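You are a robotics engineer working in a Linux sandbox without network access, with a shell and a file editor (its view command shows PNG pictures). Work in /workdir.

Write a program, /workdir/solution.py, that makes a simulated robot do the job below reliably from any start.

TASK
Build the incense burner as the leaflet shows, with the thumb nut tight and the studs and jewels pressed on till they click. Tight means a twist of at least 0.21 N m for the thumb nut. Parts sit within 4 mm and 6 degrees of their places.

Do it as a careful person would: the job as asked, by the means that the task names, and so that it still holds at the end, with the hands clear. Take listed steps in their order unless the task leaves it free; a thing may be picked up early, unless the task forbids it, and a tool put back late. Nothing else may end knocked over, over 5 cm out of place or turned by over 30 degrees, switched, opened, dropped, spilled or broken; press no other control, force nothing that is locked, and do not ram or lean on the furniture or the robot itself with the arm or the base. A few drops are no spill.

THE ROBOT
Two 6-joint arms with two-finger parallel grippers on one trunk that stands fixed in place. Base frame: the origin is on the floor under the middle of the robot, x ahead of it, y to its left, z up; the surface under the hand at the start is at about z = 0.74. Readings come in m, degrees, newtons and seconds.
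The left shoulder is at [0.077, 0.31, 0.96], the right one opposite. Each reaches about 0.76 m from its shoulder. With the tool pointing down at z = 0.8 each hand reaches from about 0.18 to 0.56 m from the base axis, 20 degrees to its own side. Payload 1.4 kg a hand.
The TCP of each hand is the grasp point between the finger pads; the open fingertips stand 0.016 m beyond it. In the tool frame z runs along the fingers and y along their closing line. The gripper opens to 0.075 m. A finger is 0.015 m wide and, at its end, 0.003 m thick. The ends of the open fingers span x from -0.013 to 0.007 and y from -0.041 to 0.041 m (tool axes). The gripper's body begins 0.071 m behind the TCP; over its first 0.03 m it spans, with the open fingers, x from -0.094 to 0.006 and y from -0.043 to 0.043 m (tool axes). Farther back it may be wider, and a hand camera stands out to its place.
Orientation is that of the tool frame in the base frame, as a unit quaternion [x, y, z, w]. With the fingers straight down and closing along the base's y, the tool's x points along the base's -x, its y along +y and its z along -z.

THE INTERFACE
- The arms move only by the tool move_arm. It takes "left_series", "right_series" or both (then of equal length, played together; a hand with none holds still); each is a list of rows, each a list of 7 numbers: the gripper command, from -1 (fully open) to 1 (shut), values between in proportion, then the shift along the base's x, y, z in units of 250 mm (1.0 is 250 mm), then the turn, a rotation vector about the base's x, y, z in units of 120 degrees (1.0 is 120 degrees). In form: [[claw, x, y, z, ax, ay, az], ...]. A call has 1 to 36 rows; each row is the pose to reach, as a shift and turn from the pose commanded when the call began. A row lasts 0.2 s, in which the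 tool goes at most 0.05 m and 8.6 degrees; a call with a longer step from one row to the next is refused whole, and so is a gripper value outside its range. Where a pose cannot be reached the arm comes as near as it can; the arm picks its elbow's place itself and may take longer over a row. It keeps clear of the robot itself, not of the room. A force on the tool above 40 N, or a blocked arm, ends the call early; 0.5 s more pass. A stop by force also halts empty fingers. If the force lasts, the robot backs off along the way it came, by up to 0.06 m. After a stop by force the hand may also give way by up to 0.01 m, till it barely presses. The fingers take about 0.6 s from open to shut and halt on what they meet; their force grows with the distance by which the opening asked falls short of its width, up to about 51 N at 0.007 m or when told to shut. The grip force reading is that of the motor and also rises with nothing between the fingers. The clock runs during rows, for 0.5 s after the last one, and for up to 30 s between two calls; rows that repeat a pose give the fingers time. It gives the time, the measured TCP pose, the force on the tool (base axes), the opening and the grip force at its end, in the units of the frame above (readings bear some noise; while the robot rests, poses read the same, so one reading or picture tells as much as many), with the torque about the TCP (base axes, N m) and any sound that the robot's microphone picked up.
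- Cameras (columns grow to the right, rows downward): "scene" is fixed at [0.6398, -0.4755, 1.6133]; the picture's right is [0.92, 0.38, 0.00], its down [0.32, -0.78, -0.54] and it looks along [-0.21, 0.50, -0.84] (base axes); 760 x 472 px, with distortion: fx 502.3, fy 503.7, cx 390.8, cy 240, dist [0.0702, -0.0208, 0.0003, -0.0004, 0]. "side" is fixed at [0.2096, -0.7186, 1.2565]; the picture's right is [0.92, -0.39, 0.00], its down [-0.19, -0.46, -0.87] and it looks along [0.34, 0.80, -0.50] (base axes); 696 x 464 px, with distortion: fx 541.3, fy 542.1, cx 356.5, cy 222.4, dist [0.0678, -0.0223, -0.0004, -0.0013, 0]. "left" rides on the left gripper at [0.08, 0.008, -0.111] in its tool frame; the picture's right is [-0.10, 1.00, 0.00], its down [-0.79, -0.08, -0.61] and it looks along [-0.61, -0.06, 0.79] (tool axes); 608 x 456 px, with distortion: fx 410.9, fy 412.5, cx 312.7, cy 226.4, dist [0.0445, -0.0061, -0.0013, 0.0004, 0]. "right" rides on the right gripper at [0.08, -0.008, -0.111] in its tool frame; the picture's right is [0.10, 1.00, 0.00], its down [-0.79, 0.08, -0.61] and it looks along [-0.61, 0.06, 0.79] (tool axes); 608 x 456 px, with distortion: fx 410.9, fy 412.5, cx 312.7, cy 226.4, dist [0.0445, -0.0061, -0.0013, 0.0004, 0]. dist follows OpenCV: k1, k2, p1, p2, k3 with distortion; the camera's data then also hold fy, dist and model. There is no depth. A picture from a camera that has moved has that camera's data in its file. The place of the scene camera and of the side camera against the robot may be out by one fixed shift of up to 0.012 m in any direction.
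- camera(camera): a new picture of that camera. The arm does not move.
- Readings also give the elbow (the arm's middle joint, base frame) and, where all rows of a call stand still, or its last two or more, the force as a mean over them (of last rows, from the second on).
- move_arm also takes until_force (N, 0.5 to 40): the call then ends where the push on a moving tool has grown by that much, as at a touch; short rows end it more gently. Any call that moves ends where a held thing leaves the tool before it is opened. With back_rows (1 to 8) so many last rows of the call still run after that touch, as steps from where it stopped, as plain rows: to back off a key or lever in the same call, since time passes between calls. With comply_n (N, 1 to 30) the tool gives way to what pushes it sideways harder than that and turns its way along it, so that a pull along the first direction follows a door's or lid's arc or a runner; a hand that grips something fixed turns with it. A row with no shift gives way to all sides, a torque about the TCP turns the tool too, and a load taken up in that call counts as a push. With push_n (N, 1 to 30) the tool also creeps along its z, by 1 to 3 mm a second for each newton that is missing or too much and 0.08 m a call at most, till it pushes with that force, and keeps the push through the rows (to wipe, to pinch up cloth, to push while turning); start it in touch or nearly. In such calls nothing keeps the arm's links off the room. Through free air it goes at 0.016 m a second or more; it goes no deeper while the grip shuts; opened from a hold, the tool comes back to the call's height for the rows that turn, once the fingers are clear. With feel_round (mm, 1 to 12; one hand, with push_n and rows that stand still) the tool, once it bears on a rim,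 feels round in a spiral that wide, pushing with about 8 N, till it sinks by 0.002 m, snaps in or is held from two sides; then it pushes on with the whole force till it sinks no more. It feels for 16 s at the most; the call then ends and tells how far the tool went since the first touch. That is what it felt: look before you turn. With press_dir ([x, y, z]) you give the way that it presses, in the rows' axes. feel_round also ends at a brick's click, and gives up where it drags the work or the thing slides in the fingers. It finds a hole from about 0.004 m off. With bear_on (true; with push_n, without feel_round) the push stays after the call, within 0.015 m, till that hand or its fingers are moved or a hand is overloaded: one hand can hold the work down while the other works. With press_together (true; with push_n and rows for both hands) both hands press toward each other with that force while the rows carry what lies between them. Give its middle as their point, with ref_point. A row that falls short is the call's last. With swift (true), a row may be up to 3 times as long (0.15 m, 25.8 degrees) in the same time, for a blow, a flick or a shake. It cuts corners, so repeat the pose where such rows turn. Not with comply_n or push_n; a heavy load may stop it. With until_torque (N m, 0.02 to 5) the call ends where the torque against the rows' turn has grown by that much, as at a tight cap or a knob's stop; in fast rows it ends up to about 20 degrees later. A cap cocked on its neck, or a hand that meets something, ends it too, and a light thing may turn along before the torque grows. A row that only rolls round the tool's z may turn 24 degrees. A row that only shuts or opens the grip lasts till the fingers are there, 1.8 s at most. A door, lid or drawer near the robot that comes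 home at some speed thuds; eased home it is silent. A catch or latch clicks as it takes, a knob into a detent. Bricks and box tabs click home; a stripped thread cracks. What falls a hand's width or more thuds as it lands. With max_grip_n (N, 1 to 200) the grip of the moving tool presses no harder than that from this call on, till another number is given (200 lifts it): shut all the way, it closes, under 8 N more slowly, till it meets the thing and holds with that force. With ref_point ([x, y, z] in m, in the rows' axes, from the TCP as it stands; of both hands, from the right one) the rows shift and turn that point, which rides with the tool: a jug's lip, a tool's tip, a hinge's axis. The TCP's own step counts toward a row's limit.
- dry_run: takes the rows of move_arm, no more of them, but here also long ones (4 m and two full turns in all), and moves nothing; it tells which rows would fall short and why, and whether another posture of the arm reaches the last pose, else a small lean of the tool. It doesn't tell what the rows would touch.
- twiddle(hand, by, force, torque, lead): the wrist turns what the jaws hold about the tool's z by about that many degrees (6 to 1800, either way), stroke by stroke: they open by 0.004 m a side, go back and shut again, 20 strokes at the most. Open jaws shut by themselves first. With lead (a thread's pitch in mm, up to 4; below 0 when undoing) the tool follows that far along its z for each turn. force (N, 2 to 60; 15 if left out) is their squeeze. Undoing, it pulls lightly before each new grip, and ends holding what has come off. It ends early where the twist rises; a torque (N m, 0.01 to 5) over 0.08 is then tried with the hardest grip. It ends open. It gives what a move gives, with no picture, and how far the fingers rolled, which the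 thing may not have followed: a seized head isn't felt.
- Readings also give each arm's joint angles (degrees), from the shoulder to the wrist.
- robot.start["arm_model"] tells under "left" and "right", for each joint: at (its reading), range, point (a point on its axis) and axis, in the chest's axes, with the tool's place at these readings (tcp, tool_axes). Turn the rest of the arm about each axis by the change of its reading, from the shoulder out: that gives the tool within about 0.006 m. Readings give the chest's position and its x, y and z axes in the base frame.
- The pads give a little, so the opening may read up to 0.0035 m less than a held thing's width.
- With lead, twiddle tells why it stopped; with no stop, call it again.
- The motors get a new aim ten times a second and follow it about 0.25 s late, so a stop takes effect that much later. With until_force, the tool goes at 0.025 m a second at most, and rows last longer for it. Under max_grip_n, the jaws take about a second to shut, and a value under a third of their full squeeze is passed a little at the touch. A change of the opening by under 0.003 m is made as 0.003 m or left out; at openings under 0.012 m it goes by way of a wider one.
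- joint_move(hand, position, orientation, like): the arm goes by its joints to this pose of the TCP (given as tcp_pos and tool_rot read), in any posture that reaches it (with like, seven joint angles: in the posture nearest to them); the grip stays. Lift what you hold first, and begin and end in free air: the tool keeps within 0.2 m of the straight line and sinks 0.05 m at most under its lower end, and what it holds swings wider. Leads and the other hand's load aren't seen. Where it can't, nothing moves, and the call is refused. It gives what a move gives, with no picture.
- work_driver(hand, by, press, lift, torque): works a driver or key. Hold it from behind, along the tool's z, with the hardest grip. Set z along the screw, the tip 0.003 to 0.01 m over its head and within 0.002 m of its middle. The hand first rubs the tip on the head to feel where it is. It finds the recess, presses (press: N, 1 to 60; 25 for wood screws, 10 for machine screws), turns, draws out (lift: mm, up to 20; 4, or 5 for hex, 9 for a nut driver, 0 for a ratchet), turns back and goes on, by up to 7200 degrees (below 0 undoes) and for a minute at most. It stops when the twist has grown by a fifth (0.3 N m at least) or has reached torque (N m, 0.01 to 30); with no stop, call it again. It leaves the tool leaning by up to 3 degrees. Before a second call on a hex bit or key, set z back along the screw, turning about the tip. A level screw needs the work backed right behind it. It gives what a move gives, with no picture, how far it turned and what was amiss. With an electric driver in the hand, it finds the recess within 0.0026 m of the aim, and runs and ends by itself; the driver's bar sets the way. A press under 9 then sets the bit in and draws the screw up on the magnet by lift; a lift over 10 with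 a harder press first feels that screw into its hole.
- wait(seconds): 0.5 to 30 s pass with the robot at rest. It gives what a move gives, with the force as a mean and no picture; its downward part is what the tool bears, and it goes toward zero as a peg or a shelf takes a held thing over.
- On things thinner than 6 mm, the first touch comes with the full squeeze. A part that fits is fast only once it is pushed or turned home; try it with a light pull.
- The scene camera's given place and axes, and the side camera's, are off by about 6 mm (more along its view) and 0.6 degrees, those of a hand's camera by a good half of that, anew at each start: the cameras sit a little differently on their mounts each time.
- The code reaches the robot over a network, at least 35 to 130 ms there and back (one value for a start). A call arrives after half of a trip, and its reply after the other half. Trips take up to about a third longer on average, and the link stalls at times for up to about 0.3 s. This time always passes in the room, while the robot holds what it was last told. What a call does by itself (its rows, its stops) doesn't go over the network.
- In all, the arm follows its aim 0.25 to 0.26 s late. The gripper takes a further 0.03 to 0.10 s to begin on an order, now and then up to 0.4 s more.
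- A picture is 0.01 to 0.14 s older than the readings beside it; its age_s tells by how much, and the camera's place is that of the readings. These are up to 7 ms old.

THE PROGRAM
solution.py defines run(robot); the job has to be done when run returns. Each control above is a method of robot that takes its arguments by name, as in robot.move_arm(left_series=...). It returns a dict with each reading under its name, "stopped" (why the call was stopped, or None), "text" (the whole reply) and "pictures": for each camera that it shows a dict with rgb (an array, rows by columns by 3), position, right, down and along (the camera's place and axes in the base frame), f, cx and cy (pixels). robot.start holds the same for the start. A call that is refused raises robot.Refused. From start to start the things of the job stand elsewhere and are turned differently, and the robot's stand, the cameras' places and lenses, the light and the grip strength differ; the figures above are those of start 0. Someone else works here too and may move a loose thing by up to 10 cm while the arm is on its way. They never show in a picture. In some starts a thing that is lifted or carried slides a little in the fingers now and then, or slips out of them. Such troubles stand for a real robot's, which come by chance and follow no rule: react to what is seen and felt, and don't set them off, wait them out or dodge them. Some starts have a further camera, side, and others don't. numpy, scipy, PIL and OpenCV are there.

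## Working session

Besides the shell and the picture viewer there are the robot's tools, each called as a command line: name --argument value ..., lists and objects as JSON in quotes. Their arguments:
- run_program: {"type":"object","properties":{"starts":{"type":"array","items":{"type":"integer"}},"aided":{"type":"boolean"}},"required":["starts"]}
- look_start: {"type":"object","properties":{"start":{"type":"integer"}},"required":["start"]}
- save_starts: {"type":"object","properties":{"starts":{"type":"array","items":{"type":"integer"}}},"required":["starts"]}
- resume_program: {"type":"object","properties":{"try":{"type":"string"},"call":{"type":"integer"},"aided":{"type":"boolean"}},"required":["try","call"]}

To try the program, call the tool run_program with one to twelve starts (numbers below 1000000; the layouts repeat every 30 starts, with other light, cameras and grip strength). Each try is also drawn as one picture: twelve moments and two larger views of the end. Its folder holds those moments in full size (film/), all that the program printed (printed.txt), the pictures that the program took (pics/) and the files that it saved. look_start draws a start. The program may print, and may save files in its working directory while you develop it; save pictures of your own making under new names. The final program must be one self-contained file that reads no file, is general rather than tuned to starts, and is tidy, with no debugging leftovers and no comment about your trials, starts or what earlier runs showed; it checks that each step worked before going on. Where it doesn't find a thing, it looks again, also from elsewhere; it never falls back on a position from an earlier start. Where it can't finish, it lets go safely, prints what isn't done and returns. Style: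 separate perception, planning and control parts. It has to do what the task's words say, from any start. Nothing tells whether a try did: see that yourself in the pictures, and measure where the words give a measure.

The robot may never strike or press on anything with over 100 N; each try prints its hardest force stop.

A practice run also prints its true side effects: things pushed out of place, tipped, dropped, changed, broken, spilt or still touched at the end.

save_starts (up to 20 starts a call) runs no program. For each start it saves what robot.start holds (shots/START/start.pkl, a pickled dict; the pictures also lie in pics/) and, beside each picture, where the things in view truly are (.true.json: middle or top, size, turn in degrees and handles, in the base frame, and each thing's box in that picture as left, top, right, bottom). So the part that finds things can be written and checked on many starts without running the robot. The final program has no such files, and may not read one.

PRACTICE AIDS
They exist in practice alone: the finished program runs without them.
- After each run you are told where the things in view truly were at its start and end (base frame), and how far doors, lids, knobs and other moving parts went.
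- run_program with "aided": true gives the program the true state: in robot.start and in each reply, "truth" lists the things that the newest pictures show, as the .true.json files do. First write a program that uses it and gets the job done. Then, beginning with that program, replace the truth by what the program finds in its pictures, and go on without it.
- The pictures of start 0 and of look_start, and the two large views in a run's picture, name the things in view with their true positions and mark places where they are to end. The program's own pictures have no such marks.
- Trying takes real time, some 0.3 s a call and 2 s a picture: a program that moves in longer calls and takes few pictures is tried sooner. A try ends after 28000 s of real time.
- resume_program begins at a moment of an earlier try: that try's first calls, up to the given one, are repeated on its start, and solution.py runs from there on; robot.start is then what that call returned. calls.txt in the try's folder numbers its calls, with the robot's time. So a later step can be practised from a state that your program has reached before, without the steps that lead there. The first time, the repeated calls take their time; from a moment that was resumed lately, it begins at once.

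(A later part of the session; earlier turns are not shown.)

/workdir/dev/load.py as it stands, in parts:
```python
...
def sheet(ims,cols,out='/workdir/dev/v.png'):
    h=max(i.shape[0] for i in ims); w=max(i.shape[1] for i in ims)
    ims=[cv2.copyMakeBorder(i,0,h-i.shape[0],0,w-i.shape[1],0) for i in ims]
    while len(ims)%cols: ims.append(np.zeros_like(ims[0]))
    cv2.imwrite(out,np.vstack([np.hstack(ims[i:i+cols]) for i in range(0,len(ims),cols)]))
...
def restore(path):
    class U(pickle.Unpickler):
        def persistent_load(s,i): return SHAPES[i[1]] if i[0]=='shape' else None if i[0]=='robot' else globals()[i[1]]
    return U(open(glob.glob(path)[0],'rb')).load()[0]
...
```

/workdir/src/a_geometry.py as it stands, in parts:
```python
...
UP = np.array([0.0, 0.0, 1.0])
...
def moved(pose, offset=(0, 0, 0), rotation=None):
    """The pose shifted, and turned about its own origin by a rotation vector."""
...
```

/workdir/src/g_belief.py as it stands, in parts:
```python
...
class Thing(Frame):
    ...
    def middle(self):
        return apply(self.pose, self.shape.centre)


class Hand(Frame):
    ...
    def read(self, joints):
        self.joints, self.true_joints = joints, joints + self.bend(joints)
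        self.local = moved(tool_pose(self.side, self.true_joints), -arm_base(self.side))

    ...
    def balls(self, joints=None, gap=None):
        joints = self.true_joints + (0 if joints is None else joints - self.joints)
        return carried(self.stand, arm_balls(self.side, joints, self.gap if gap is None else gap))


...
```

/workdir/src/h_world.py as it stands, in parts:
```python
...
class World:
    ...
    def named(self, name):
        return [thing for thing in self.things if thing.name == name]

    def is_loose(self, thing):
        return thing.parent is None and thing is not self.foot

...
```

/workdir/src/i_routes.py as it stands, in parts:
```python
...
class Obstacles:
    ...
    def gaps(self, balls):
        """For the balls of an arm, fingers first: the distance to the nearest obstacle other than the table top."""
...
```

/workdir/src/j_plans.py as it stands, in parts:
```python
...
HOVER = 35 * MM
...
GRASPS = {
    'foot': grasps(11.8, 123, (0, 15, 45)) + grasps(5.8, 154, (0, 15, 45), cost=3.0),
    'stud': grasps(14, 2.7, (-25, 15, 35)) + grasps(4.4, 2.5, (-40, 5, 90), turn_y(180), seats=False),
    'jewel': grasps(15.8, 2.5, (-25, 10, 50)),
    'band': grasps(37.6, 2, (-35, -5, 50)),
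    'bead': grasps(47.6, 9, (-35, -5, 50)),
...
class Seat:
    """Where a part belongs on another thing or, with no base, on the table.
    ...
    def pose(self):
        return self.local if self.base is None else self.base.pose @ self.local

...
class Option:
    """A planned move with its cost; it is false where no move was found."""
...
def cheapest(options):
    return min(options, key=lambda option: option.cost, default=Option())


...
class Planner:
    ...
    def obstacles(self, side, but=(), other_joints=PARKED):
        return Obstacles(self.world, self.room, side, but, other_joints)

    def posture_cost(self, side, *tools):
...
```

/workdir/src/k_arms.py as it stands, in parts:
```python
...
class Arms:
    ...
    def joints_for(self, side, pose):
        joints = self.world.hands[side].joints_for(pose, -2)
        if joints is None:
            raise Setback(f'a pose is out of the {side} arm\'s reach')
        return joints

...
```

```bash
cd /workdir; cat src/f_detect.py; cat > /tmp/t.py <<'E'
exec(open('/workdir/dev/load.py').read())
job,=restore('/workdir/runs/028_start132/cp/*end*')
W,P=job.world,job.planner
print(vars(P.room),[(t.name,t.middle,round(t.evidence)) for t in W.things if W.is_loose(t)])
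th=W.named('neck')[0];lying=Seat('neck',None,th.pose,HOVER);ob=P.obstacles('left',[th])
for g in GRASPS['neck'][8:]:
    o=cheapest(Option(P.posture_cost('left',th.pose@s@g.tool,moved(th.pose@s@g.tool,UP*HOVER)),tool=th.pose@s@g.tool) for s in lying.spins)
    if o:
        B=ob.hand.balls(ob.hand.joints_for(o.tool),.07);G=ob.gaps(B);print(o.cost,G.min(),G.argmin(),(B[:,2]-B[:,3]).min())
E
python /tmp/t.py
```

```text
# =============================================================================
# Perception: finding parts on the table
# =============================================================================

WORK_AREA = np.array([[0.14, -0.64], [0.84, 0.78]])

# Where each material lies in (log red/green, log blue/green), counted from the table's colour.
MATERIAL_CHROMA = {
    TABLE: [(-0.2, 0.06), (0.03, 0.03), (0.02, -0.05), (-0.2, -0.15)],
    BRASS: [(0.12, -0.36), (0.22, -1.6), (1.0, -1.6), (0.52, -0.62), (0.3, -0.42)],
    WOOD: [(0.36, -0.1), (0.58, -0.12), (0.8, -0.5), (0.68, -0.48), (0.5, -0.24)],
    CREAM: [(0.24, -0.16), (0.33, -0.16), (0.5, -0.48), (0.38, -0.46), (0.2, -0.27)],
    RED: [(0.75, 0.1), (2.4, 0.4), (2.4, -0.6), (0.95, -0.45)],
    GREY: [(0.14, 0.03), (0.3, 0.03), (0.3, -0.07), (0.14, -0.05)],
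}

# How a part may lie: the angle of its axis from the vertical; the later ones only after a fall.
USUAL_TILTS = {'stud': (145, 90)}
FALLEN_TILTS = {'stud': (63,), 'jewel': (90, 128, 180), 'band': (90,), 'bead': (45, 90), 'neck': (45, 180),
                'capital': (40, 139, 180), 'nut': (40, 90, 180), 'body': (96.3, 180), 'liner': (62, 180),
                'grate': (127, 180), 'lid': (58, 119)}


def _likeness_table():
    layers = []
    for corners in MATERIAL_CHROMA.values():
        outside = np.ones((300, 300), np.uint8)
        cv2.fillPoly(outside, [np.round((np.array(corners) + [0.5, 2.0]) * 100).astype(np.int32)], 0)
        layers.append(np.exp(-0.5 * (cv2.distanceTransform(outside, cv2.DIST_L2, 5) / 4.5) ** 2))
    return np.stack(layers, -1)


LIKENESS = _likeness_table()


def resting(shape, tilt, yaw):
    """The pose of a part that lies on the table with its middle over the origin."""
    pose = turn_z(yaw) @ turn_y(tilt)
    middle = apply(pose, shape.centre)
    return moved(pose, [-middle[0], -middle[1], TABLE_Z - apply(pose, np.concatenate(shape.hulls))[:, 2].min()])


def lying_spread(shape, pose, shift_mm, turn_deg):
    """Covariance of a part that lies on the table; the spin of an upright round part does not count."""
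    spins = shape.period or abs(pose[2, 2]) < 0.98
    return np.diag(spread([shift_mm, shift_mm, 0.2], [0.15, 0.15, turn_deg if spins else 0.1]) ** 2)


class TableView:
    """What a picture shows of the table top, in terms of materials."""

    DIRECTIONS = np.array([[math.cos(a), math.sin(a)] for a in np.arange(12) * math.pi / 6])

    def __init__(self, picture, camera, blocked):
        self.picture, self.camera = picture, camera
        self.pixels = np.stack(np.meshgrid(np.arange(picture.width), np.arange(picture.height)), -1)
        self.rays = cv2.resize(picture.rays(self.pixels[::4, ::4] + 1.5), (picture.width, picture.height))
        ground = self.ground(self.rays)
        self.open = picture.shows(apply(inverse(camera), ground)) & ~blocked
        self.within = ((ground[..., :2] > WORK_AREA[0]) & (ground[..., :2] < WORK_AREA[1])).all(-1)
        logs = np.log(picture.rgb + 6)
        chroma = logs[..., ::2] - logs[..., 1:2]
        sample = chroma[self.open & self.within & (chroma[..., 0] < -0.07) & (np.abs(chroma[..., 1]) < 0.2)][::7]
        table = np.zeros(2)
        if len(sample) > 100:
            table = np.median(sample[sample[:, 0] < np.percentile(sample[:, 0], 15) + 0.08], 0)
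        cells = np.clip((chroma - table + [0.505, 2.005]) * 100, 0, 299).astype(int)
        self.likeness = LIKENESS[cells[..., 1], cells[..., 0]]
        glare = 0.8 * (picture.rgb[..., 0] > 240)
        for material in (BRASS, CREAM, GREY):
            self.likeness[..., material] = np.maximum(self.likeness[..., material], glare)
        red, brass = self.likeness[..., RED], self.likeness[..., BRASS]
        self.gem = np.maximum(red, brass * cv2.dilate(red, np.ones((15, 15), np.uint8)))

    def ground(self, rays, level=TABLE_Z):
        sight = rays @ self.camera[:3, :3].T
        return self.camera[:3, 3] + sight * (level - self.camera[2, 3]) / np.minimum(sight[..., 2:], -0.02)

    def to_pixels(self, points):
        return self.picture.project(apply(inverse(self.camera), points))

    def material(self, shape, tilt):
        return self.gem if shape.name == 'jewel' and tilt < 45 else self.likeness[..., shape.solids[0].colour]

    def colour_scores(self, material, clouds):
        """For each placed cloud: is it filled with the material, and is there bare table round it?"""
        pixels = self.to_pixels(clouds)
        hull = np.take_along_axis(pixels, (pixels @ self.DIRECTIONS.T).argmax(1)[..., None], 1)
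        middle = (hull.max(1, keepdims=True) + hull.min(1, keepdims=True)) / 2
        border = np.concatenate([hull, (hull + np.roll(hull, 1, 1)) / 2], 1) - middle
        rings = ((material, np.concatenate([0.82 * border, 0.55 * border], 1)),
                 (self.likeness[..., TABLE], 1.12 * border + 2.5 * unit(border)))
        score = 1.0
        for image, offsets in rings:
            valid = self.picture.lookup(self.open, middle + offsets)
            total = (self.picture.lookup(image, middle + offsets) * valid).sum(1)
            score = score * total / np.maximum(valid.sum(1), 0.65 * valid.shape[1])
        return score

    def colour_score(self, shape, pose):
        material = self.material(shape, angle_between(pose[:3, 2], UP))
        return float(self.colour_scores(material, apply(pose, shape.bulk)[None])[0])

    def places(self, shape, rest, rays):
        """The shifts that bring a resting part's bulk onto each ray."""
        cloud = apply(rest, shape.bulk)
        middle = (cloud.min(0) + cloud.max(0)) / 2
        return self.ground(rays, middle[2]) - middle

    def proposals(self, shape, tilt, wanted):
        """Pairs of a resting pose and a ray on which the colours suggest a part of this shape."""
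        material = self.material(shape, tilt)
        seeds = self.pixels[self.open & self.within & (cv2.blur(material, (9, 9)) > 0.15)]
        rays = self.picture.lookup(self.rays, seeds)
        cells = np.round(self.ground(rays)[:, :2] / (min(shape.radius, 0.05) / 5)) @ [1, 4096]
        rays = rays[np.unique(cells, return_index=True)[1]]
        span = shape.period if tilt in (0, 180) else 360
        yaws = np.arange(0, span or 1, 90 if shape.size < 0.02 else 15)
        found = []
        for yaw in yaws if len(rays) else ():
            rest = resting(shape, tilt, yaw)
            places = self.places(shape, rest, rays)
            scores = self.colour_scores(material, places[:, None] + apply(rest, shape.bulk))
            found += [(scores[i], rest, rays[i], places[i]) for i in np.flatnonzero(scores > 0.3)]
        kept = []
        for entry in sorted(found, key=lambda e: -e[0]):
            if len(kept) < wanted and all(norm(entry[3] - other[3]) > shape.radius for other in kept):
                kept.append(entry)
        return [entry[1:3] for entry in kept]

    def bare(self, points):
        """Which points lie where the picture shows nothing but table."""
        local = apply(inverse(self.camera), points)
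        clear = self.open & (self.likeness[..., TABLE] > 0.6)
        return self.picture.shows(local) & self.picture.lookup(clear, self.picture.project(local))

    def cover(self, shape, pose):
        """Takes a part that has been recognised out of the search."""
        mask = np.zeros(self.open.shape, np.uint8)
        for hull in shape.hulls:
            cv2.fillConvexPoly(mask, cv2.convexHull(self.to_pixels(apply(pose, hull)).astype(np.int32)), 1)
        self.open &= cv2.dilate(mask, np.ones((5, 5), np.uint8)) == 0


{'near': np.float64(0.2500000000000001), 'right': np.float64(-0.5299999999999999), 'left': np.float64(0.560000000000001), 'front': np.float64(0.7100000000000005), 'leaflet': (np.float64(-0.24999999999999967), np.float64(0.4300000000000006))} [('strip', array([ 0.4 , -0.19,  0.75]), 87), ('lid', array([0.63, 0.01, 0.77]), 68), ('grate', array([ 0.57, -0.43,  0.75]), 47), ('capital', array([0.63, 0.15, 0.75]), 45), ('washer', array([0.4 , 0.4 , 0.74]), 25), ('nut', array([0.51, 0.19, 0.75]), 20), ('liner', array([ 0.6 , -0.27,  0.76]), 17), ('body', array([ 0.61, -0.15,  0.79]), 15), ('neck', array([0.72, 0.32, 0.75]), 6)]
1.5404996578623762 -0.005781292995425644 44 0.7579055731848034
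0.0004994038378445584 -0.005449583151732977 44 0.758049732250169
0.0004400585895750465 -0.005038075089196708 44 0.7538981305635917
```

```bash
cd /workdir; cat > /tmp/t.py <<'E'
exec(open('/workdir/dev/load.py').read())
ims=[]
for s in (131,132,136,137):
    job,=restore('/workdir/runs/028_start%d/cp/0025*'%s);W=job.world;R=job.planner.room
    m=cv2.cvtColor((np.minimum(W.seen_bare,3)*80).astype(np.uint8),cv2.COLOR_GRAY2BGR);m=cv2.resize(m[::-1,::-1],None,fx=3,fy=3,interpolation=0)
    px=lambda x,y:(int((0.78-y)*300),int((0.84-x)*300))
    for t in W.things: cv2.putText(m,t.name[:2],px(*t.middle[:2]),0,.35,(0,0,255))
    cv2.line(m,px(R.front,R.leaflet[0]),px(R.front,R.leaflet[1]),(0,255,0))
    sc=cv2.resize(cv2.imread('/workdir/runs/028_start%d/pics/000_scene.png'%s),(426,265),interpolation=cv2.INTER_AREA)
    ims.append(np.vstack([m[:,:426],sc]))
sheet(ims,4)
E
python /tmp/t.py; cp dev/v.png dev/v2.png; H=240 python dev/v.py 4 028s132:9,11,13,15,18,20,22,24 028s131:9,11,13,15
```

```text
(no output)
```

View /workdir/dev/v2.png

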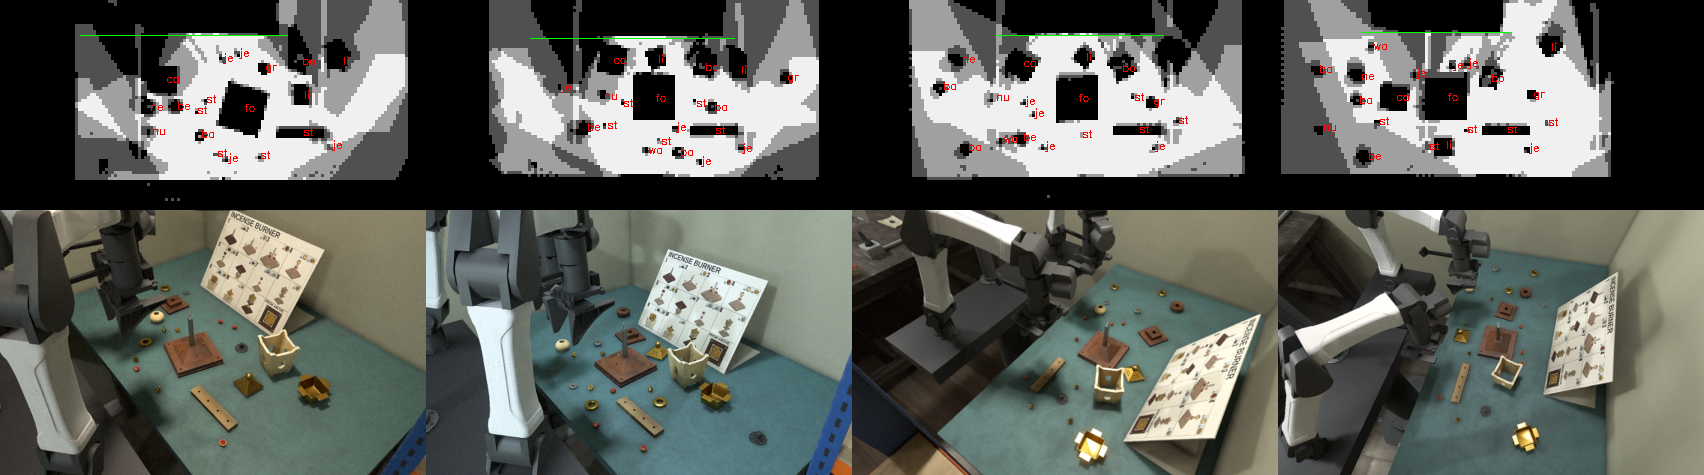

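View /workdir/dev/v.png

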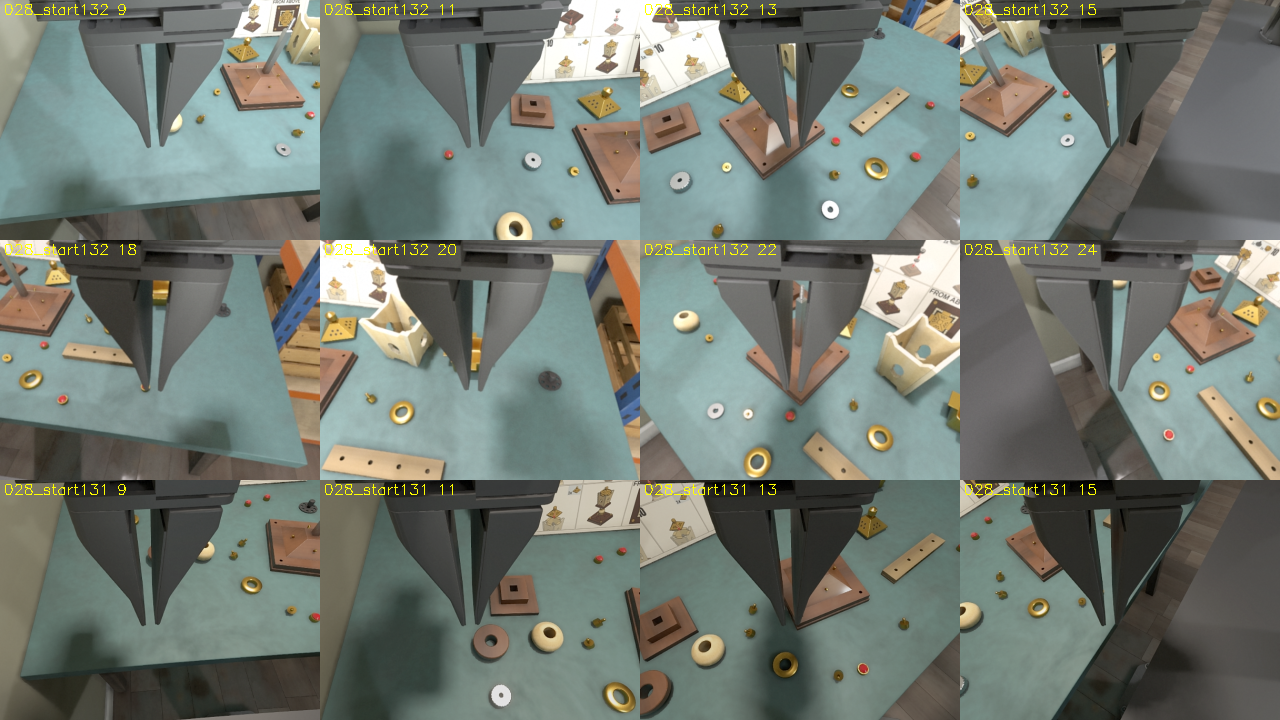

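```bash
cd /workdir && wc -l src/*.py && cat src/l_skills.py
```

```text
   145 src/a_geometry.py
   202 src/b_shapes.py
    44 src/c_parts.py
   163 src/d_robot.py
   255 src/e_picture.py
   144 src/f_detect.py
   147 src/g_belief.py
   292 src/h_world.py
   137 src/i_routes.py
   309 src/j_plans.py
   171 src/k_arms.py
   252 src/l_skills.py
   335 src/m_fitting.py
   214 src/n_job.py
  2810 total
# =============================================================================
# Control: looking, picking, passing and laying down
# =============================================================================

SURVEY_VIEWS = [(0.16, 0, 0.98), (0.36, 0, 0.97), (0.36, 35, 0.97), (0.22, 55, 0.98)]  # reach, turn inward, height


class Load:
    """What a hand holds, how, and at which reading of its gap."""

    def __init__(self, thing, grasp, gap):
        self.thing, self.gap, self.planned = thing, gap, grasp

    @property
    def grasp(self):
        grasp = self.planned.spun(np.eye(4))
        grasp.tool = inverse(self.thing.local)
        return grasp


class Skills:
    def __init__(self, robot):
        self.world = World()
        self.arms = Arms(robot, self.world)
        self.planner = Planner(self.world, Room(self.world))
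        self.loads = {}
        self.ways_out = {}  # for a hand that is at work: the way it came, where from, and with what gap
        self.lost_at, self.foot_astray = np.array([0.4, 0.0, TABLE_Z]), False

    def free_sides(self):
        return [side for side in SIDES if side not in self.loads]

    def go(self, side, joints):
        route = plan_route(self.planner.obstacles(side, other_joints=None), joints)
        if route is None:
            raise Setback(f'there is no clear way for the {side} arm')
        self.arms.follow(side, route)

    def go_to(self, side, pose):
        self.go(side, self.arms.joints_for(side, pose))

    def park(self, side):
        if joint_distance(self.world.hands[side].joints, PARKED) > 0.04:
            self.go(side, PARKED)

    def come_to(self, side, tool, lift, gap):
        """Goes to where the straight way to a pose begins."""
        self.go_to(side, moved(tool, lift))
        self.ways_out[side] = unit(lift), moved(tool, lift), gap

    def back_off(self, side):
        arms, hand, (away, start, gap) = self.arms, self.world.hands[side], self.ways_out[side]
        if arms.push[side].any():
            arms.bear(side, np.zeros(3))
        if side not in self.loads and arms.gap_asked[side] != gap:
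            arms.relax(side)
            arms.set_gap(side, gap)
        height = (start - hand.pose)[:3, 3] @ away
        if height > 5 * MM:
            straight = moved(hand.pose, away * height)
            joints = arms.joints_for(side, start if hand.joints_for(straight) is None else straight)
            arms.glide(side, tool_pose(side, joints), 2 + int(height / 0.015))
        del self.ways_out[side]

    def survey(self):
        world, arms = self.world, self.arms
        shots = {name: arms.picture(name, data) for name, data in arms.robot.start['pictures'].items()}
        for side in SIDES:
            first = shots.pop(side)
            arms.gap_asked[side] = 35 * MM
            arms.follow(side, [PARKED])
            second = arms.picture(side)
            world.add_camera(first, find_mount([(p, p.finger_gap) for p in (first, second)], first.mount))
            arms.set_gap(side, 5 * MM)
        for name, picture in shots.items():
            world.add_camera(picture)
        self.scan('scene')
        for side, sign in SIDES.items():
            for reach, inward, height in SURVEY_VIEWS:
                pose = shift(*arm_base(side)[:2], height) @ turn_z(-sign * inward) @ shift(reach) @ tool_attitude(0, 0)
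                arms.follow(side, [solve_joints(side, pose, -10)])
                self.scan(side)
            arms.follow(side, [PARKED])
        self.planner.room = Room(world)
        world.foot = world.named('foot')[0]

    def scan(self, name):
        picture = self.arms.picture(name)
        self.world.detect(picture)
        self.world.map_table(picture)

    def view(self, point):
        """Brings a free hand's camera near a point; gives that hand, or None."""
        option = self.planner.viewpoint(point, self.free_sides())
        if not option:
            return None
        self.park(OTHER[option.side])
        self.arms.gap_asked[option.side] = FULL_GAP
        self.go_to(option.side, option.tool)
        return option.side

    def search(self, name):
        """Looks over the table, from where something was last lost outward, until a part of this kind shows."""
        world = self.world
        points = [p for p in world.cells[6::14, 4::18].reshape(-1, 3) if self.planner.room.holds(p[0] - 0.05, p[1], -0.1)]
        for point in [self.lost_at] + sorted(points, key=lambda p: norm(p - self.lost_at)):
            side = self.view(point)
            if side is not None:
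                self.scan(side)
            if any(world.is_loose(thing) and thing.evidence > 2 for thing in world.named(name)):
                return
        raise Setback(f'no further {name} is to be seen')

    def inspect(self, side, thing):
        """Makes sure that a part which was let go on the work is there, if need be from other sides."""
        for attempt in range(3):
            if side is not None and self.world.track(self.confirm(side, self.world.foot), thing):
                return
            self.planner.unrest += attempt
            side = self.view(thing.middle) if attempt < 2 else None
        self.world.fallen.add(thing.name)
        self.lose(thing)
        raise Setback(f'the {thing.name} is not on its seat')

    def look(self, side, *things):
        picture = self.arms.picture(side)
        return [self.world.track(picture, thing) for thing in things]

    def lose(self, thing):
        self.lost_at = np.append(thing.middle[:2], TABLE_Z)
        if thing is self.world.foot:
            self.world.lay(thing, thing.pose, 5, 5)
            self.foot_astray = True
        else:
            for each in self.world.riders(thing):
                self.world.forget(each)

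    def find_foot(self):
        """Looks for the foot from above with each hand in turn, and with the fixed cameras."""
        world = self.world
        fixed = [name for name in world.cameras if name not in SIDES]
        for side, turn in itertools.product(SIDES, (0, 25, -25)):
            self.park(OTHER[side])
            if side not in self.loads:
                self.arms.gap_asked[side] = 5 * MM if turn else FULL_GAP
            toward = np.clip(heading(world.foot.middle - arm_base(side)), -50, 50)
            self.go(side, PARKED + [toward, 0, 0, 0, 0, turn])
            if any(world.find_foot(self.arms.picture(name)) for name in [side] + fixed):
                self.foot_astray = False
                return
        raise Setback('the foot is not to be seen')

    def confirm(self, side, thing):
        """Makes sure that a thing is where it should be; if not, books what the pictures show instead."""
        world, picture = self.world, self.arms.picture(side)
        if thing is world.foot:
            overview = None if world.track_foot(picture) else self.arms.picture('scene')
            if overview is None or world.track_foot(overview):
                return picture
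            self.foot_astray = not world.find_foot(overview)
        elif world.track(picture, thing):
            return picture
        elif world.is_loose(thing):
            self.lose(thing)
            world.detect(picture)
        raise Setback(f'the {thing.name} is not where it was')

    def close_on(self, side, thing, grasp, lift):
        """Brings the open fingers round a thing and shuts them."""
        arms, hand, away = self.arms, self.world.hands[side], unit(lift)
        arms.gap_asked[side] = grasp.opened(14 * MM)
        self.come_to(side, thing.pose @ grasp.tool, lift, arms.gap_asked[side])
        self.confirm(side, thing)
        arms.nudge(side, moved(thing.pose @ grasp.tool, away * 10 * MM))
        self.confirm(side, thing)
        arms.settle(side, moved(thing.pose @ grasp.tool, away * 10 * MM), away, 3 * MM, 8 * MM)
        arms.settle(side, thing.pose @ grasp.tool, away, 1.8 * MM, 1 * MM)
        if norm((thing.pose @ grasp.tool - hand.pose)[:3, 3]) > 5 * MM:
            raise Setback(f'the fingers do not get round the {thing.name}')
        arms.set_gap(side, FULL_GAP if grasp.inside else 0.0)
        if abs(hand.gap - grasp.width) > 4 * MM or hand.gap < 1.2 * MM:
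            raise Setback(f'the {thing.name} is not in the fingers')

    def take(self, side, thing, grasp, lift):
        hand = self.world.hands[side]
        self.close_on(side, thing, grasp, lift)
        self.world.seize(thing, hand, grasp.tool)
        self.loads[side] = Load(thing, grasp, hand.gap)

    def pick(self, side, thing, grasp):
        self.park(OTHER[side])
        self.take(side, thing, grasp, along_pads(thing.pose @ grasp.tool, UP) * pick_rise(thing))
        self.look(side, thing)
        self.back_off(side)
        self.look(side, thing)

    def press(self, side, thing, seat):
        """Presses a part ever harder until it clicks, and then opens the fingers while they still bear on it."""
        arms, (_, _, opened) = self.arms, self.ways_out[side]
        with contextlib.suppress(Setback):
            for force in np.linspace(14, seat.force, 5):
                if thing not in self.world.clicked:
                    arms.bear(side, seat.push(force), moved(arms.aim[side], -seat.away * MM))
        self.world.touched(side)
        arms.bear(side, seat.push(4))
        if thing in self.world.clicked:
            arms.set_gap(side, opened)

    def let_go(self, side, onto):
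        self.world.belief.attach(self.loads.pop(side).thing, onto)

    def pass_over(self, side, meeting):
        load, taker = self.loads[side], OTHER[side]
        thing = load.thing
        self.go_to(side, meeting.giving)
        self.look(side, thing)
        self.take(taker, thing, meeting.grasp, thing.pose[:3, :3] @ meeting.grasp.away * HOVER)
        away = thing.pose[:3, :3] @ load.planned.away
        self.ways_out[side] = away, moved(self.world.hands[side].pose, away * HOVER), load.planned.opened(6 * MM)
        del self.loads[side], self.ways_out[taker]
        self.back_off(side)
        self.look(taker, thing)
        self.park(side)

    def lay_down(self, side, setting):
        load = self.loads[side]
        self.park(OTHER[side])
        self.come_to(side, setting.tool, setting.lift, load.grasp.opened(10 * MM))
        goal = setting.tool @ load.thing.local
        self.look(side, load.thing)
        for height in (4 * MM, -3 * MM):
            self.arms.nudge(side, moved(goal @ load.grasp.tool, UP * height))
        self.let_go(side, None)
        self.world.lay(load.thing, load.thing.pose, 3, 3)
        self.back_off(side)
        self.confirm(side, load.thing)

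    def recover(self):
        """After a setback: books what has slipped out of the fingers, and brings the hands into free air."""
        for side, load in list(self.loads.items()):
            if load.thing in self.world.clicked:
                self.let_go(side, self.world.foot)
            elif abs(self.world.hands[side].gap - load.gap) > min(0.6 * load.gap, 5 * MM):
                del self.loads[side]
                self.world.fallen.add(load.thing.name)
                self.lose(load.thing)
        for side in list(self.ways_out):
            self.back_off(side)
        if self.foot_astray:
            self.find_foot()
```

```bash
cd /workdir && cat src/h_world.py
```

```text
def behind_balls(eye, points, balls):
    """Which points are hidden from the eye by any of the balls."""
    sight, centres = points - eye, balls[:, :3] - eye
    length = np.linalg.norm(sight, axis=1, keepdims=True)
    along = (sight / length) @ centres.T
    return (((centres ** 2).sum(1) - along ** 2 < balls[:, 3] ** 2) & (along > 0) & (along < length)).any(1)


def sliding(shift_mm, turn_deg):
    """Covariance of a thing that may slide and turn on a level support."""
    return np.diag(spread([shift_mm, shift_mm, 0], [0, 0, turn_deg]) ** 2)


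class World:
    """The arms, the cameras, the things and the table, as far as the pictures have shown them."""

    CELL = 0.01
    MODEL_ERROR = np.diag(spread(0.25, 0.15) ** 2)
    JOINT_PLAY = np.diag(np.radians([0.05, 0.03, 0.03, 0.08, 0.15, 0.15]) ** 2)
    JOINT_DRIFT = np.eye(6) * math.radians(0.12) ** 2
    LEAST_MERIT = 0.45

    def __init__(self):
        self.belief = Belief()
        self.hands = {side: Hand(side) for side in SIDES}
        for hand in self.hands.values():
            self.belief.add(hand.parent, np.diag(spread([8, 8, 3.5], 0.6) ** 2))
            self.belief.add(hand, np.diag(np.radians([0.3, 0.5, 0.5, 2.9, 1.7, 2.5]) ** 2))
        self.cameras, self.candidates, self.things = {}, [], []
        self.foot, self.fallen, self.clicked = None, set(), set()
        axes = [np.arange(low, high, self.CELL) for low, high in WORK_AREA.T]
        self.cells = np.stack(np.meshgrid(*axes, [TABLE_Z], indexing='ij'), -1)[:, :, 0]
        self.seen_bare = np.zeros(self.cells.shape[:2], int)

    def read_arm(self, side, joints, gap):
        hand = self.hands[side]
        travel = np.abs(joints - hand.joints).max()
        hand.gap = gap
        hand.read(joints)
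        self.belief.loosen(hand, min(1.0, travel / 0.3) * self.JOINT_PLAY + min(1.0, travel / 40) * self.JOINT_DRIFT)
        self.belief.loosen(hand.parent, min(1.0, travel / 40) * np.diag(spread(0.6, 0) ** 2))

    def touched(self, side):
        """Allows for what a touch on the work does to the arm's joints, the foot and the square parts on it."""
        self.belief.loosen(self.hands[side], 6 * self.JOINT_PLAY + self.JOINT_DRIFT)
        for thing in self.landmarks():
            self.belief.loosen(thing, sliding(0.7 if thing is self.foot else 0.25, 0.7))

    def hear(self, sound):
        """Books a click, or the pop with which it comes undone, for the stud or jewel that is nearest to a hand."""
        parts = [thing for thing in self.named('stud') + self.named('jewel')
                 if thing.parent is not None and (thing in self.clicked) == (sound == 'pop')]
        parts.sort(key=lambda thing: min(norm(thing.middle - hand.pose[:3, 3]) for hand in self.hands.values()))
        self.clicked ^= set(parts[:1])

    def add_camera(self, picture, mount=None):
        if mount is None:
            frame, sigmas = Frame(None, picture.nominal), spread(8, 0.6)
        else:
            frame, sigmas = Frame(self.hands[picture.name], mount), spread(0.15, 0.03)
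        self.cameras[picture.name] = self.belief.add(frame, np.diag(sigmas ** 2))

    def named(self, name):
        return [thing for thing in self.things if thing.name == name]

    def is_loose(self, thing):
        return thing.parent is None and thing is not self.foot

    def riders(self, frame):
        return [thing for thing in self.things if thing.rides_on(frame)]

    def landmarks(self):
        """The foot, and those parts on it that show how it stands."""
        return [thing for thing in self.riders(self.foot) if thing.shape.period]

    def missing(self):
        return [name for name, count in COUNTS.items() if len(self.named(name)) < count]

    def _other_arms(self, picture):
        return np.concatenate([hand.balls() for side, hand in self.hands.items() if side != picture.name])

    def _outline_source(self, picture, shape, others):
        """A function from a pose in the camera's frame to those edges of the shape that are in sight."""
        camera, balls = self.cameras[picture.name].pose, self._other_arms(picture) + [0, 0, 0, 1.2 * MM]
        eye = camera[:3, 3]

        def outline_at(pose):
            model = shape.outline(inverse(pose)[:3, 3])
            points = apply(camera @ pose, model[0])
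            seen = picture.shows(apply(pose, model[0])) & ~behind_balls(eye, points, balls)
            lifted = points + unit(eye - points) * 1.5 * MM
            for other in others:
                near = seen & behind_balls(eye, eye + 2 * (points - eye), np.append(other.middle, other.shape.size)[None])
                if near.any():
                    to_other = inverse(other.pose)
                    seen[near] = ~other.shape.hides(apply(to_other, eye), apply(to_other, lifted[near]))
            return [column[seen] for column in model]
        return outline_at

    def fit(self, picture, thing, slack=0.0):
        """Fits a thing's outline near its expected pose; `slack` is a covariance that widens the search."""
        self.belief.loosen(thing, slack)
        expected, covariance = self.belief.expect(thing, self.cameras[picture.name])
        self.belief.loosen(thing, -slack)
        if picture.shows(apply(expected, thing.shape.cloud)).sum() < 4:
            return None
        others = [other for other in self.things if other is not thing]
        return fit_outline(picture, self._outline_source(picture, thing.shape, others), expected,
                           covariance + self.MODEL_ERROR)

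    def accept(self, picture, thing, fit):
        soften = np.linalg.inv(np.eye(6) + fit.information @ self.MODEL_ERROR / 4)
        pose = thing.shape.alike(fit.pose, inverse(self.cameras[picture.name].pose) @ thing.pose)
        self.belief.observe(thing, self.cameras[picture.name], pose, soften @ fit.information, soften @ fit.pull)

    def _upset(self, thing):
        """How a thing might have been displaced by chance: slid in the fingers, or pushed on its support."""
        if isinstance(thing.parent, Hand):
            return self.slack(thing, spread([3, 0.3, 3], [2, 8, 2]))
        return lying_spread(thing.shape, thing.pose, 5, 6) if thing.parent is None else None

    def track(self, picture, thing):
        """Updates a thing from a picture; tells whether it was seen about where it should be."""
        fit, upset = self.fit(picture, thing), self._upset(thing)
        merit = fit.merit if fit else 0.0
        if merit < 0.7 and upset is not None:
            wider = self.fit(picture, thing, upset)
            if wider and wider.merit > max(merit, self.LEAST_MERIT - 0.05) + 0.07 + 3 / wider.count:
                fit, merit = wider, wider.merit
                self.belief.loosen(thing, upset)
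        if merit > self.LEAST_MERIT:
            self.accept(picture, thing, fit)
        return merit > self.LEAST_MERIT

    def track_foot(self, picture):
        return any([self.track(picture, thing) for thing in self.landmarks()])

    def rests_at(self, thing, base, plane):
        """Takes in that a thing's origin lies in the xy plane of a pose on another thing."""
        self.belief.observe(thing, base, plane, np.pad(np.outer(plane[:3, 2], plane[:3, 2]), (0, 3)) / (0.2 * MM) ** 2)

    def table_view(self, picture):
        camera = self.cameras[picture.name].pose
        blocked = np.zeros((picture.height, picture.width), np.uint8)
        for *centre, radius in carried(inverse(camera), self._other_arms(picture)):
            if centre[2] > 0.6 * norm(centre):
                pixel = picture.project(np.array(centre))
                cv2.circle(blocked, (int(pixel[0]), int(pixel[1])), int(picture.focal[0] * radius / centre[2] + 3), 1, -1)
        return TableView(picture, camera, blocked > 0)

    def _examine(self, picture, view, shape, rest, ray):
        """Fits a proposal's outline; gives its score and the fit."""
        camera = self.cameras[picture.name]
        loosely_turned = shape.size < 0.02 and abs(rest[2, 2]) < 0.98
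        best = 0.0, None
        for turn in (0, 90, 180, 270) if loosely_turned else (0,):
            turned = turn_z(turn) @ rest
            trial = Thing(shape, moved(turned, view.places(shape, turned, ray)))
            self.belief.add(trial, lying_spread(shape, turned, 100, 22 if loosely_turned else 7))
            pose, covariance = self.belief.expect(trial, camera)
            self.belief.remove(trial)
            information = np.linalg.inv(covariance + self.MODEL_ERROR)
            information[:3, :3] += (np.eye(3) - np.outer(ray, ray)) / (shape.radius / 9 + 1 * MM) ** 2
            others = [other for other in self.things if norm(other.middle - trial.middle) > 0.8 * other.shape.size + 0.01]
            fit = fit_outline(picture, self._outline_source(picture, shape, others), pose, np.linalg.inv(information), 2)
            if fit is not None:
                score = fit.merit * math.sqrt(view.colour_score(shape, view.camera @ fit.pose))
                best = max(best, (score, fit), key=lambda entry: entry[0])
        return best

    def _enter(self, picture, shape, score, fit):
        """Books a recognised part, as a known one if one lies there."""
        camera = self.cameras[picture.name]
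        pose, look = camera.pose @ fit.pose, picture.focal[0] * shape.radius / norm(fit.pose[:3, 3])
        for thing in self.candidates:
            if thing.shape is shape and self.is_loose(thing):
                expected, covariance = self.belief.expect(thing, camera)
                away = twist_between(expected, shape.alike(fit.pose, expected))
                if norm(away[:3]) < 3 * math.sqrt(np.trace(covariance[:3, :3])) + shape.radius + 5 * MM:
                    break
        else:
            thing = self.belief.add(Thing(shape, pose), lying_spread(shape, pose, 50, 20))
            self.candidates.append(thing)
            away, covariance = np.zeros(6), 0
        agrees = away @ np.linalg.solve(covariance + np.diag(spread(1.5, 2) ** 2), away) < 25
        if not thing.evidence or (not agrees and look > 0.7 * thing.closest_look):
            self.lay(thing, pose, 50, 20)
            agrees = True
        if agrees:
            self.accept(picture, thing, fit)
        thing.evidence += score ** 3 * min(look, 25)
        thing.closest_look = max(thing.closest_look, look)

    def lay(self, thing, pose, shift_mm, turn_deg):
        """Takes a thing to lie on the table, in the resting pose that is nearest to `pose`."""
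        shape, tilt = thing.shape, angle_between(pose[:3, 2], UP)
        tilt = min(USUAL_TILTS.get(shape.name, (0,)) + FALLEN_TILTS.get(shape.name, ()), key=lambda t: abs(t - tilt))
        rest = resting(shape, tilt, heading(pose[:3, 0] if tilt in (0, 180) else pose[:3, 2]))
        rest = shape.alike(moved(rest, apply(pose, shape.centre) * [1, 1, 0]), pose)
        self.belief.reset(thing, None, rest, lying_spread(shape, rest, shift_mm, turn_deg))

    def seize(self, thing, hand, tool):
        """Takes a thing to be held: the pads centre it and square it up. `tool` is the grasp in its frame."""
        self.belief.attach(thing, hand)
        pad = shift(*PAD)
        squared = np.array([0, 1, 0, 1, 0, 1])
        error = twist_between(pad, thing.local @ tool @ pad) * squared
        pose = pad @ inverse(twisted(pad, error)) @ thing.local
        self.belief.loosen(thing, self.slack(thing, spread([0.4, 5, 0.4], [6, 1.2, 6])))
        to_pad = lever(PAD - thing.local[:3, 3])
        self.belief.observe(thing, hand, pose, to_pad.T @ np.diag(squared / spread(0.2, 1) ** 2) @ to_pad)

    @staticmethod
    def slack(thing, sigmas):
        """Covariance of a held thing that may shift and turn about the pads."""
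        from_pad = lever(thing.local[:3, 3] - PAD)
        return from_pad @ np.diag(sigmas ** 2) @ from_pad.T

    def _choose_things(self):
        """Keeps the best-attested candidates that neither overlap nor exceed the kit's counts."""
        self.things = []
        for thing in sorted(self.candidates, key=lambda t: (self.is_loose(t), -t.evidence)):
            overlaps = self.is_loose(thing) and any(
                other.parent is None and norm((other.middle - thing.middle)[:2])
                < 0.7 * (min(other.shape.high[:2]) + min(thing.shape.high[:2])) for other in self.things)
            if not overlaps and len(self.named(thing.name)) < COUNTS[thing.name]:
                self.things.append(thing)

    def forget(self, thing):
        self.candidates.remove(thing)
        self.belief.remove(thing)
        self._choose_things()

    def drop_vanished(self, view):
        """Forgets loose things in whose place the picture shows bare table."""
        for thing in list(filter(self.is_loose, self.candidates)):
            _, covariance = self.belief.expect(thing, self.cameras[view.picture.name])
            certain = np.trace(covariance[:3, :3]) < (0.7 * thing.shape.radius) ** 2
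            if certain and view.bare((apply(thing.pose, thing.shape.cloud) * 3 + thing.middle) / 4).mean() > 0.9:
                self.forget(thing)

    def detect(self, picture):
        """Finds the parts that lie on the table; a kind that has fallen may lie any way up."""
        view, camera = self.table_view(picture), self.cameras[picture.name]
        unexplained = view.open.copy()
        for thing in self.things:
            if not self.is_loose(thing) and apply(inverse(view.camera), thing.middle)[2] > thing.shape.size:
                view.cover(thing.shape, thing.pose)
        proposals = [(shape, rest, ray) for name, shape in SHAPES.items()
                     for tilt in USUAL_TILTS.get(name, (0,)) + (FALLEN_TILTS.get(name, ()) if name in self.fallen else ())
                     for rest, ray in view.proposals(shape, tilt, COUNTS[name] + 2)
                     if sum(not self.is_loose(t) for t in self.named(name)) < COUNTS[name]]
        while proposals:
            poses = [moved(rest, view.places(shape, rest, ray)) for shape, rest, ray in proposals]
            colours = np.array([view.colour_score(p[0], pose) for p, pose in zip(proposals, poses)])
            first = np.argmax((colours > 0.35) * (colours + 4 * np.array([p[0].radius for p in proposals])))
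            if colours[first] <= 0.35:
                break
            shape, _, ray = proposals[first]
            cone = 0.7 * shape.radius / norm(poses[first][:3, 3] - view.camera[:3, 3])
            rivals = [i for i, p in enumerate(proposals) if norm(p[2] - ray) < cone and colours[i] > 0.72 * colours[first]]
            (score, fit), shape = max(((self._examine(picture, view, *proposals[i]), proposals[i][0]) for i in rivals),
                                      key=lambda entry: entry[0][0])
            proposals = [p for i, p in enumerate(proposals) if i not in rivals and colours[i] > 0.2]
            if score > 0.45:
                view.cover(shape, view.camera @ fit.pose)
                self._enter(picture, shape, score, fit)
                self._choose_things()
                view.camera = camera.pose
        view.open = unexplained
        self.drop_vanished(view)

    def find_foot(self, picture):
        """Looks round its last place for the foot, which may bear parts by now; tells whether it was found."""
        foot, view, last = self.foot, self.table_view(picture), self.foot.pose
        found = []
        for rest, ray in view.proposals(foot.shape, 0, 3):
            foot.local = foot.shape.alike(moved(rest, view.places(foot.shape, rest, ray)), last)
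            fit = self.fit(picture, foot, sliding(10, 7)) if norm((foot.pose - last)[:3, 3]) < 0.2 else None
            if fit and fit.merit > 0.55 and fit.count > 100 and view.colour_score(foot.shape, view.camera @ fit.pose) > 0.3:
                found.append((fit, foot.pose))
        foot.local = last
        if found:
            fit, pose = max(found, key=lambda entry: entry[0].merit)
            self.lay(foot, pose, 12, 7)
            self.accept(picture, foot, fit)
        return bool(found)

    def map_table(self, picture):
        self.seen_bare += self.table_view(picture).bare(self.cells)
```

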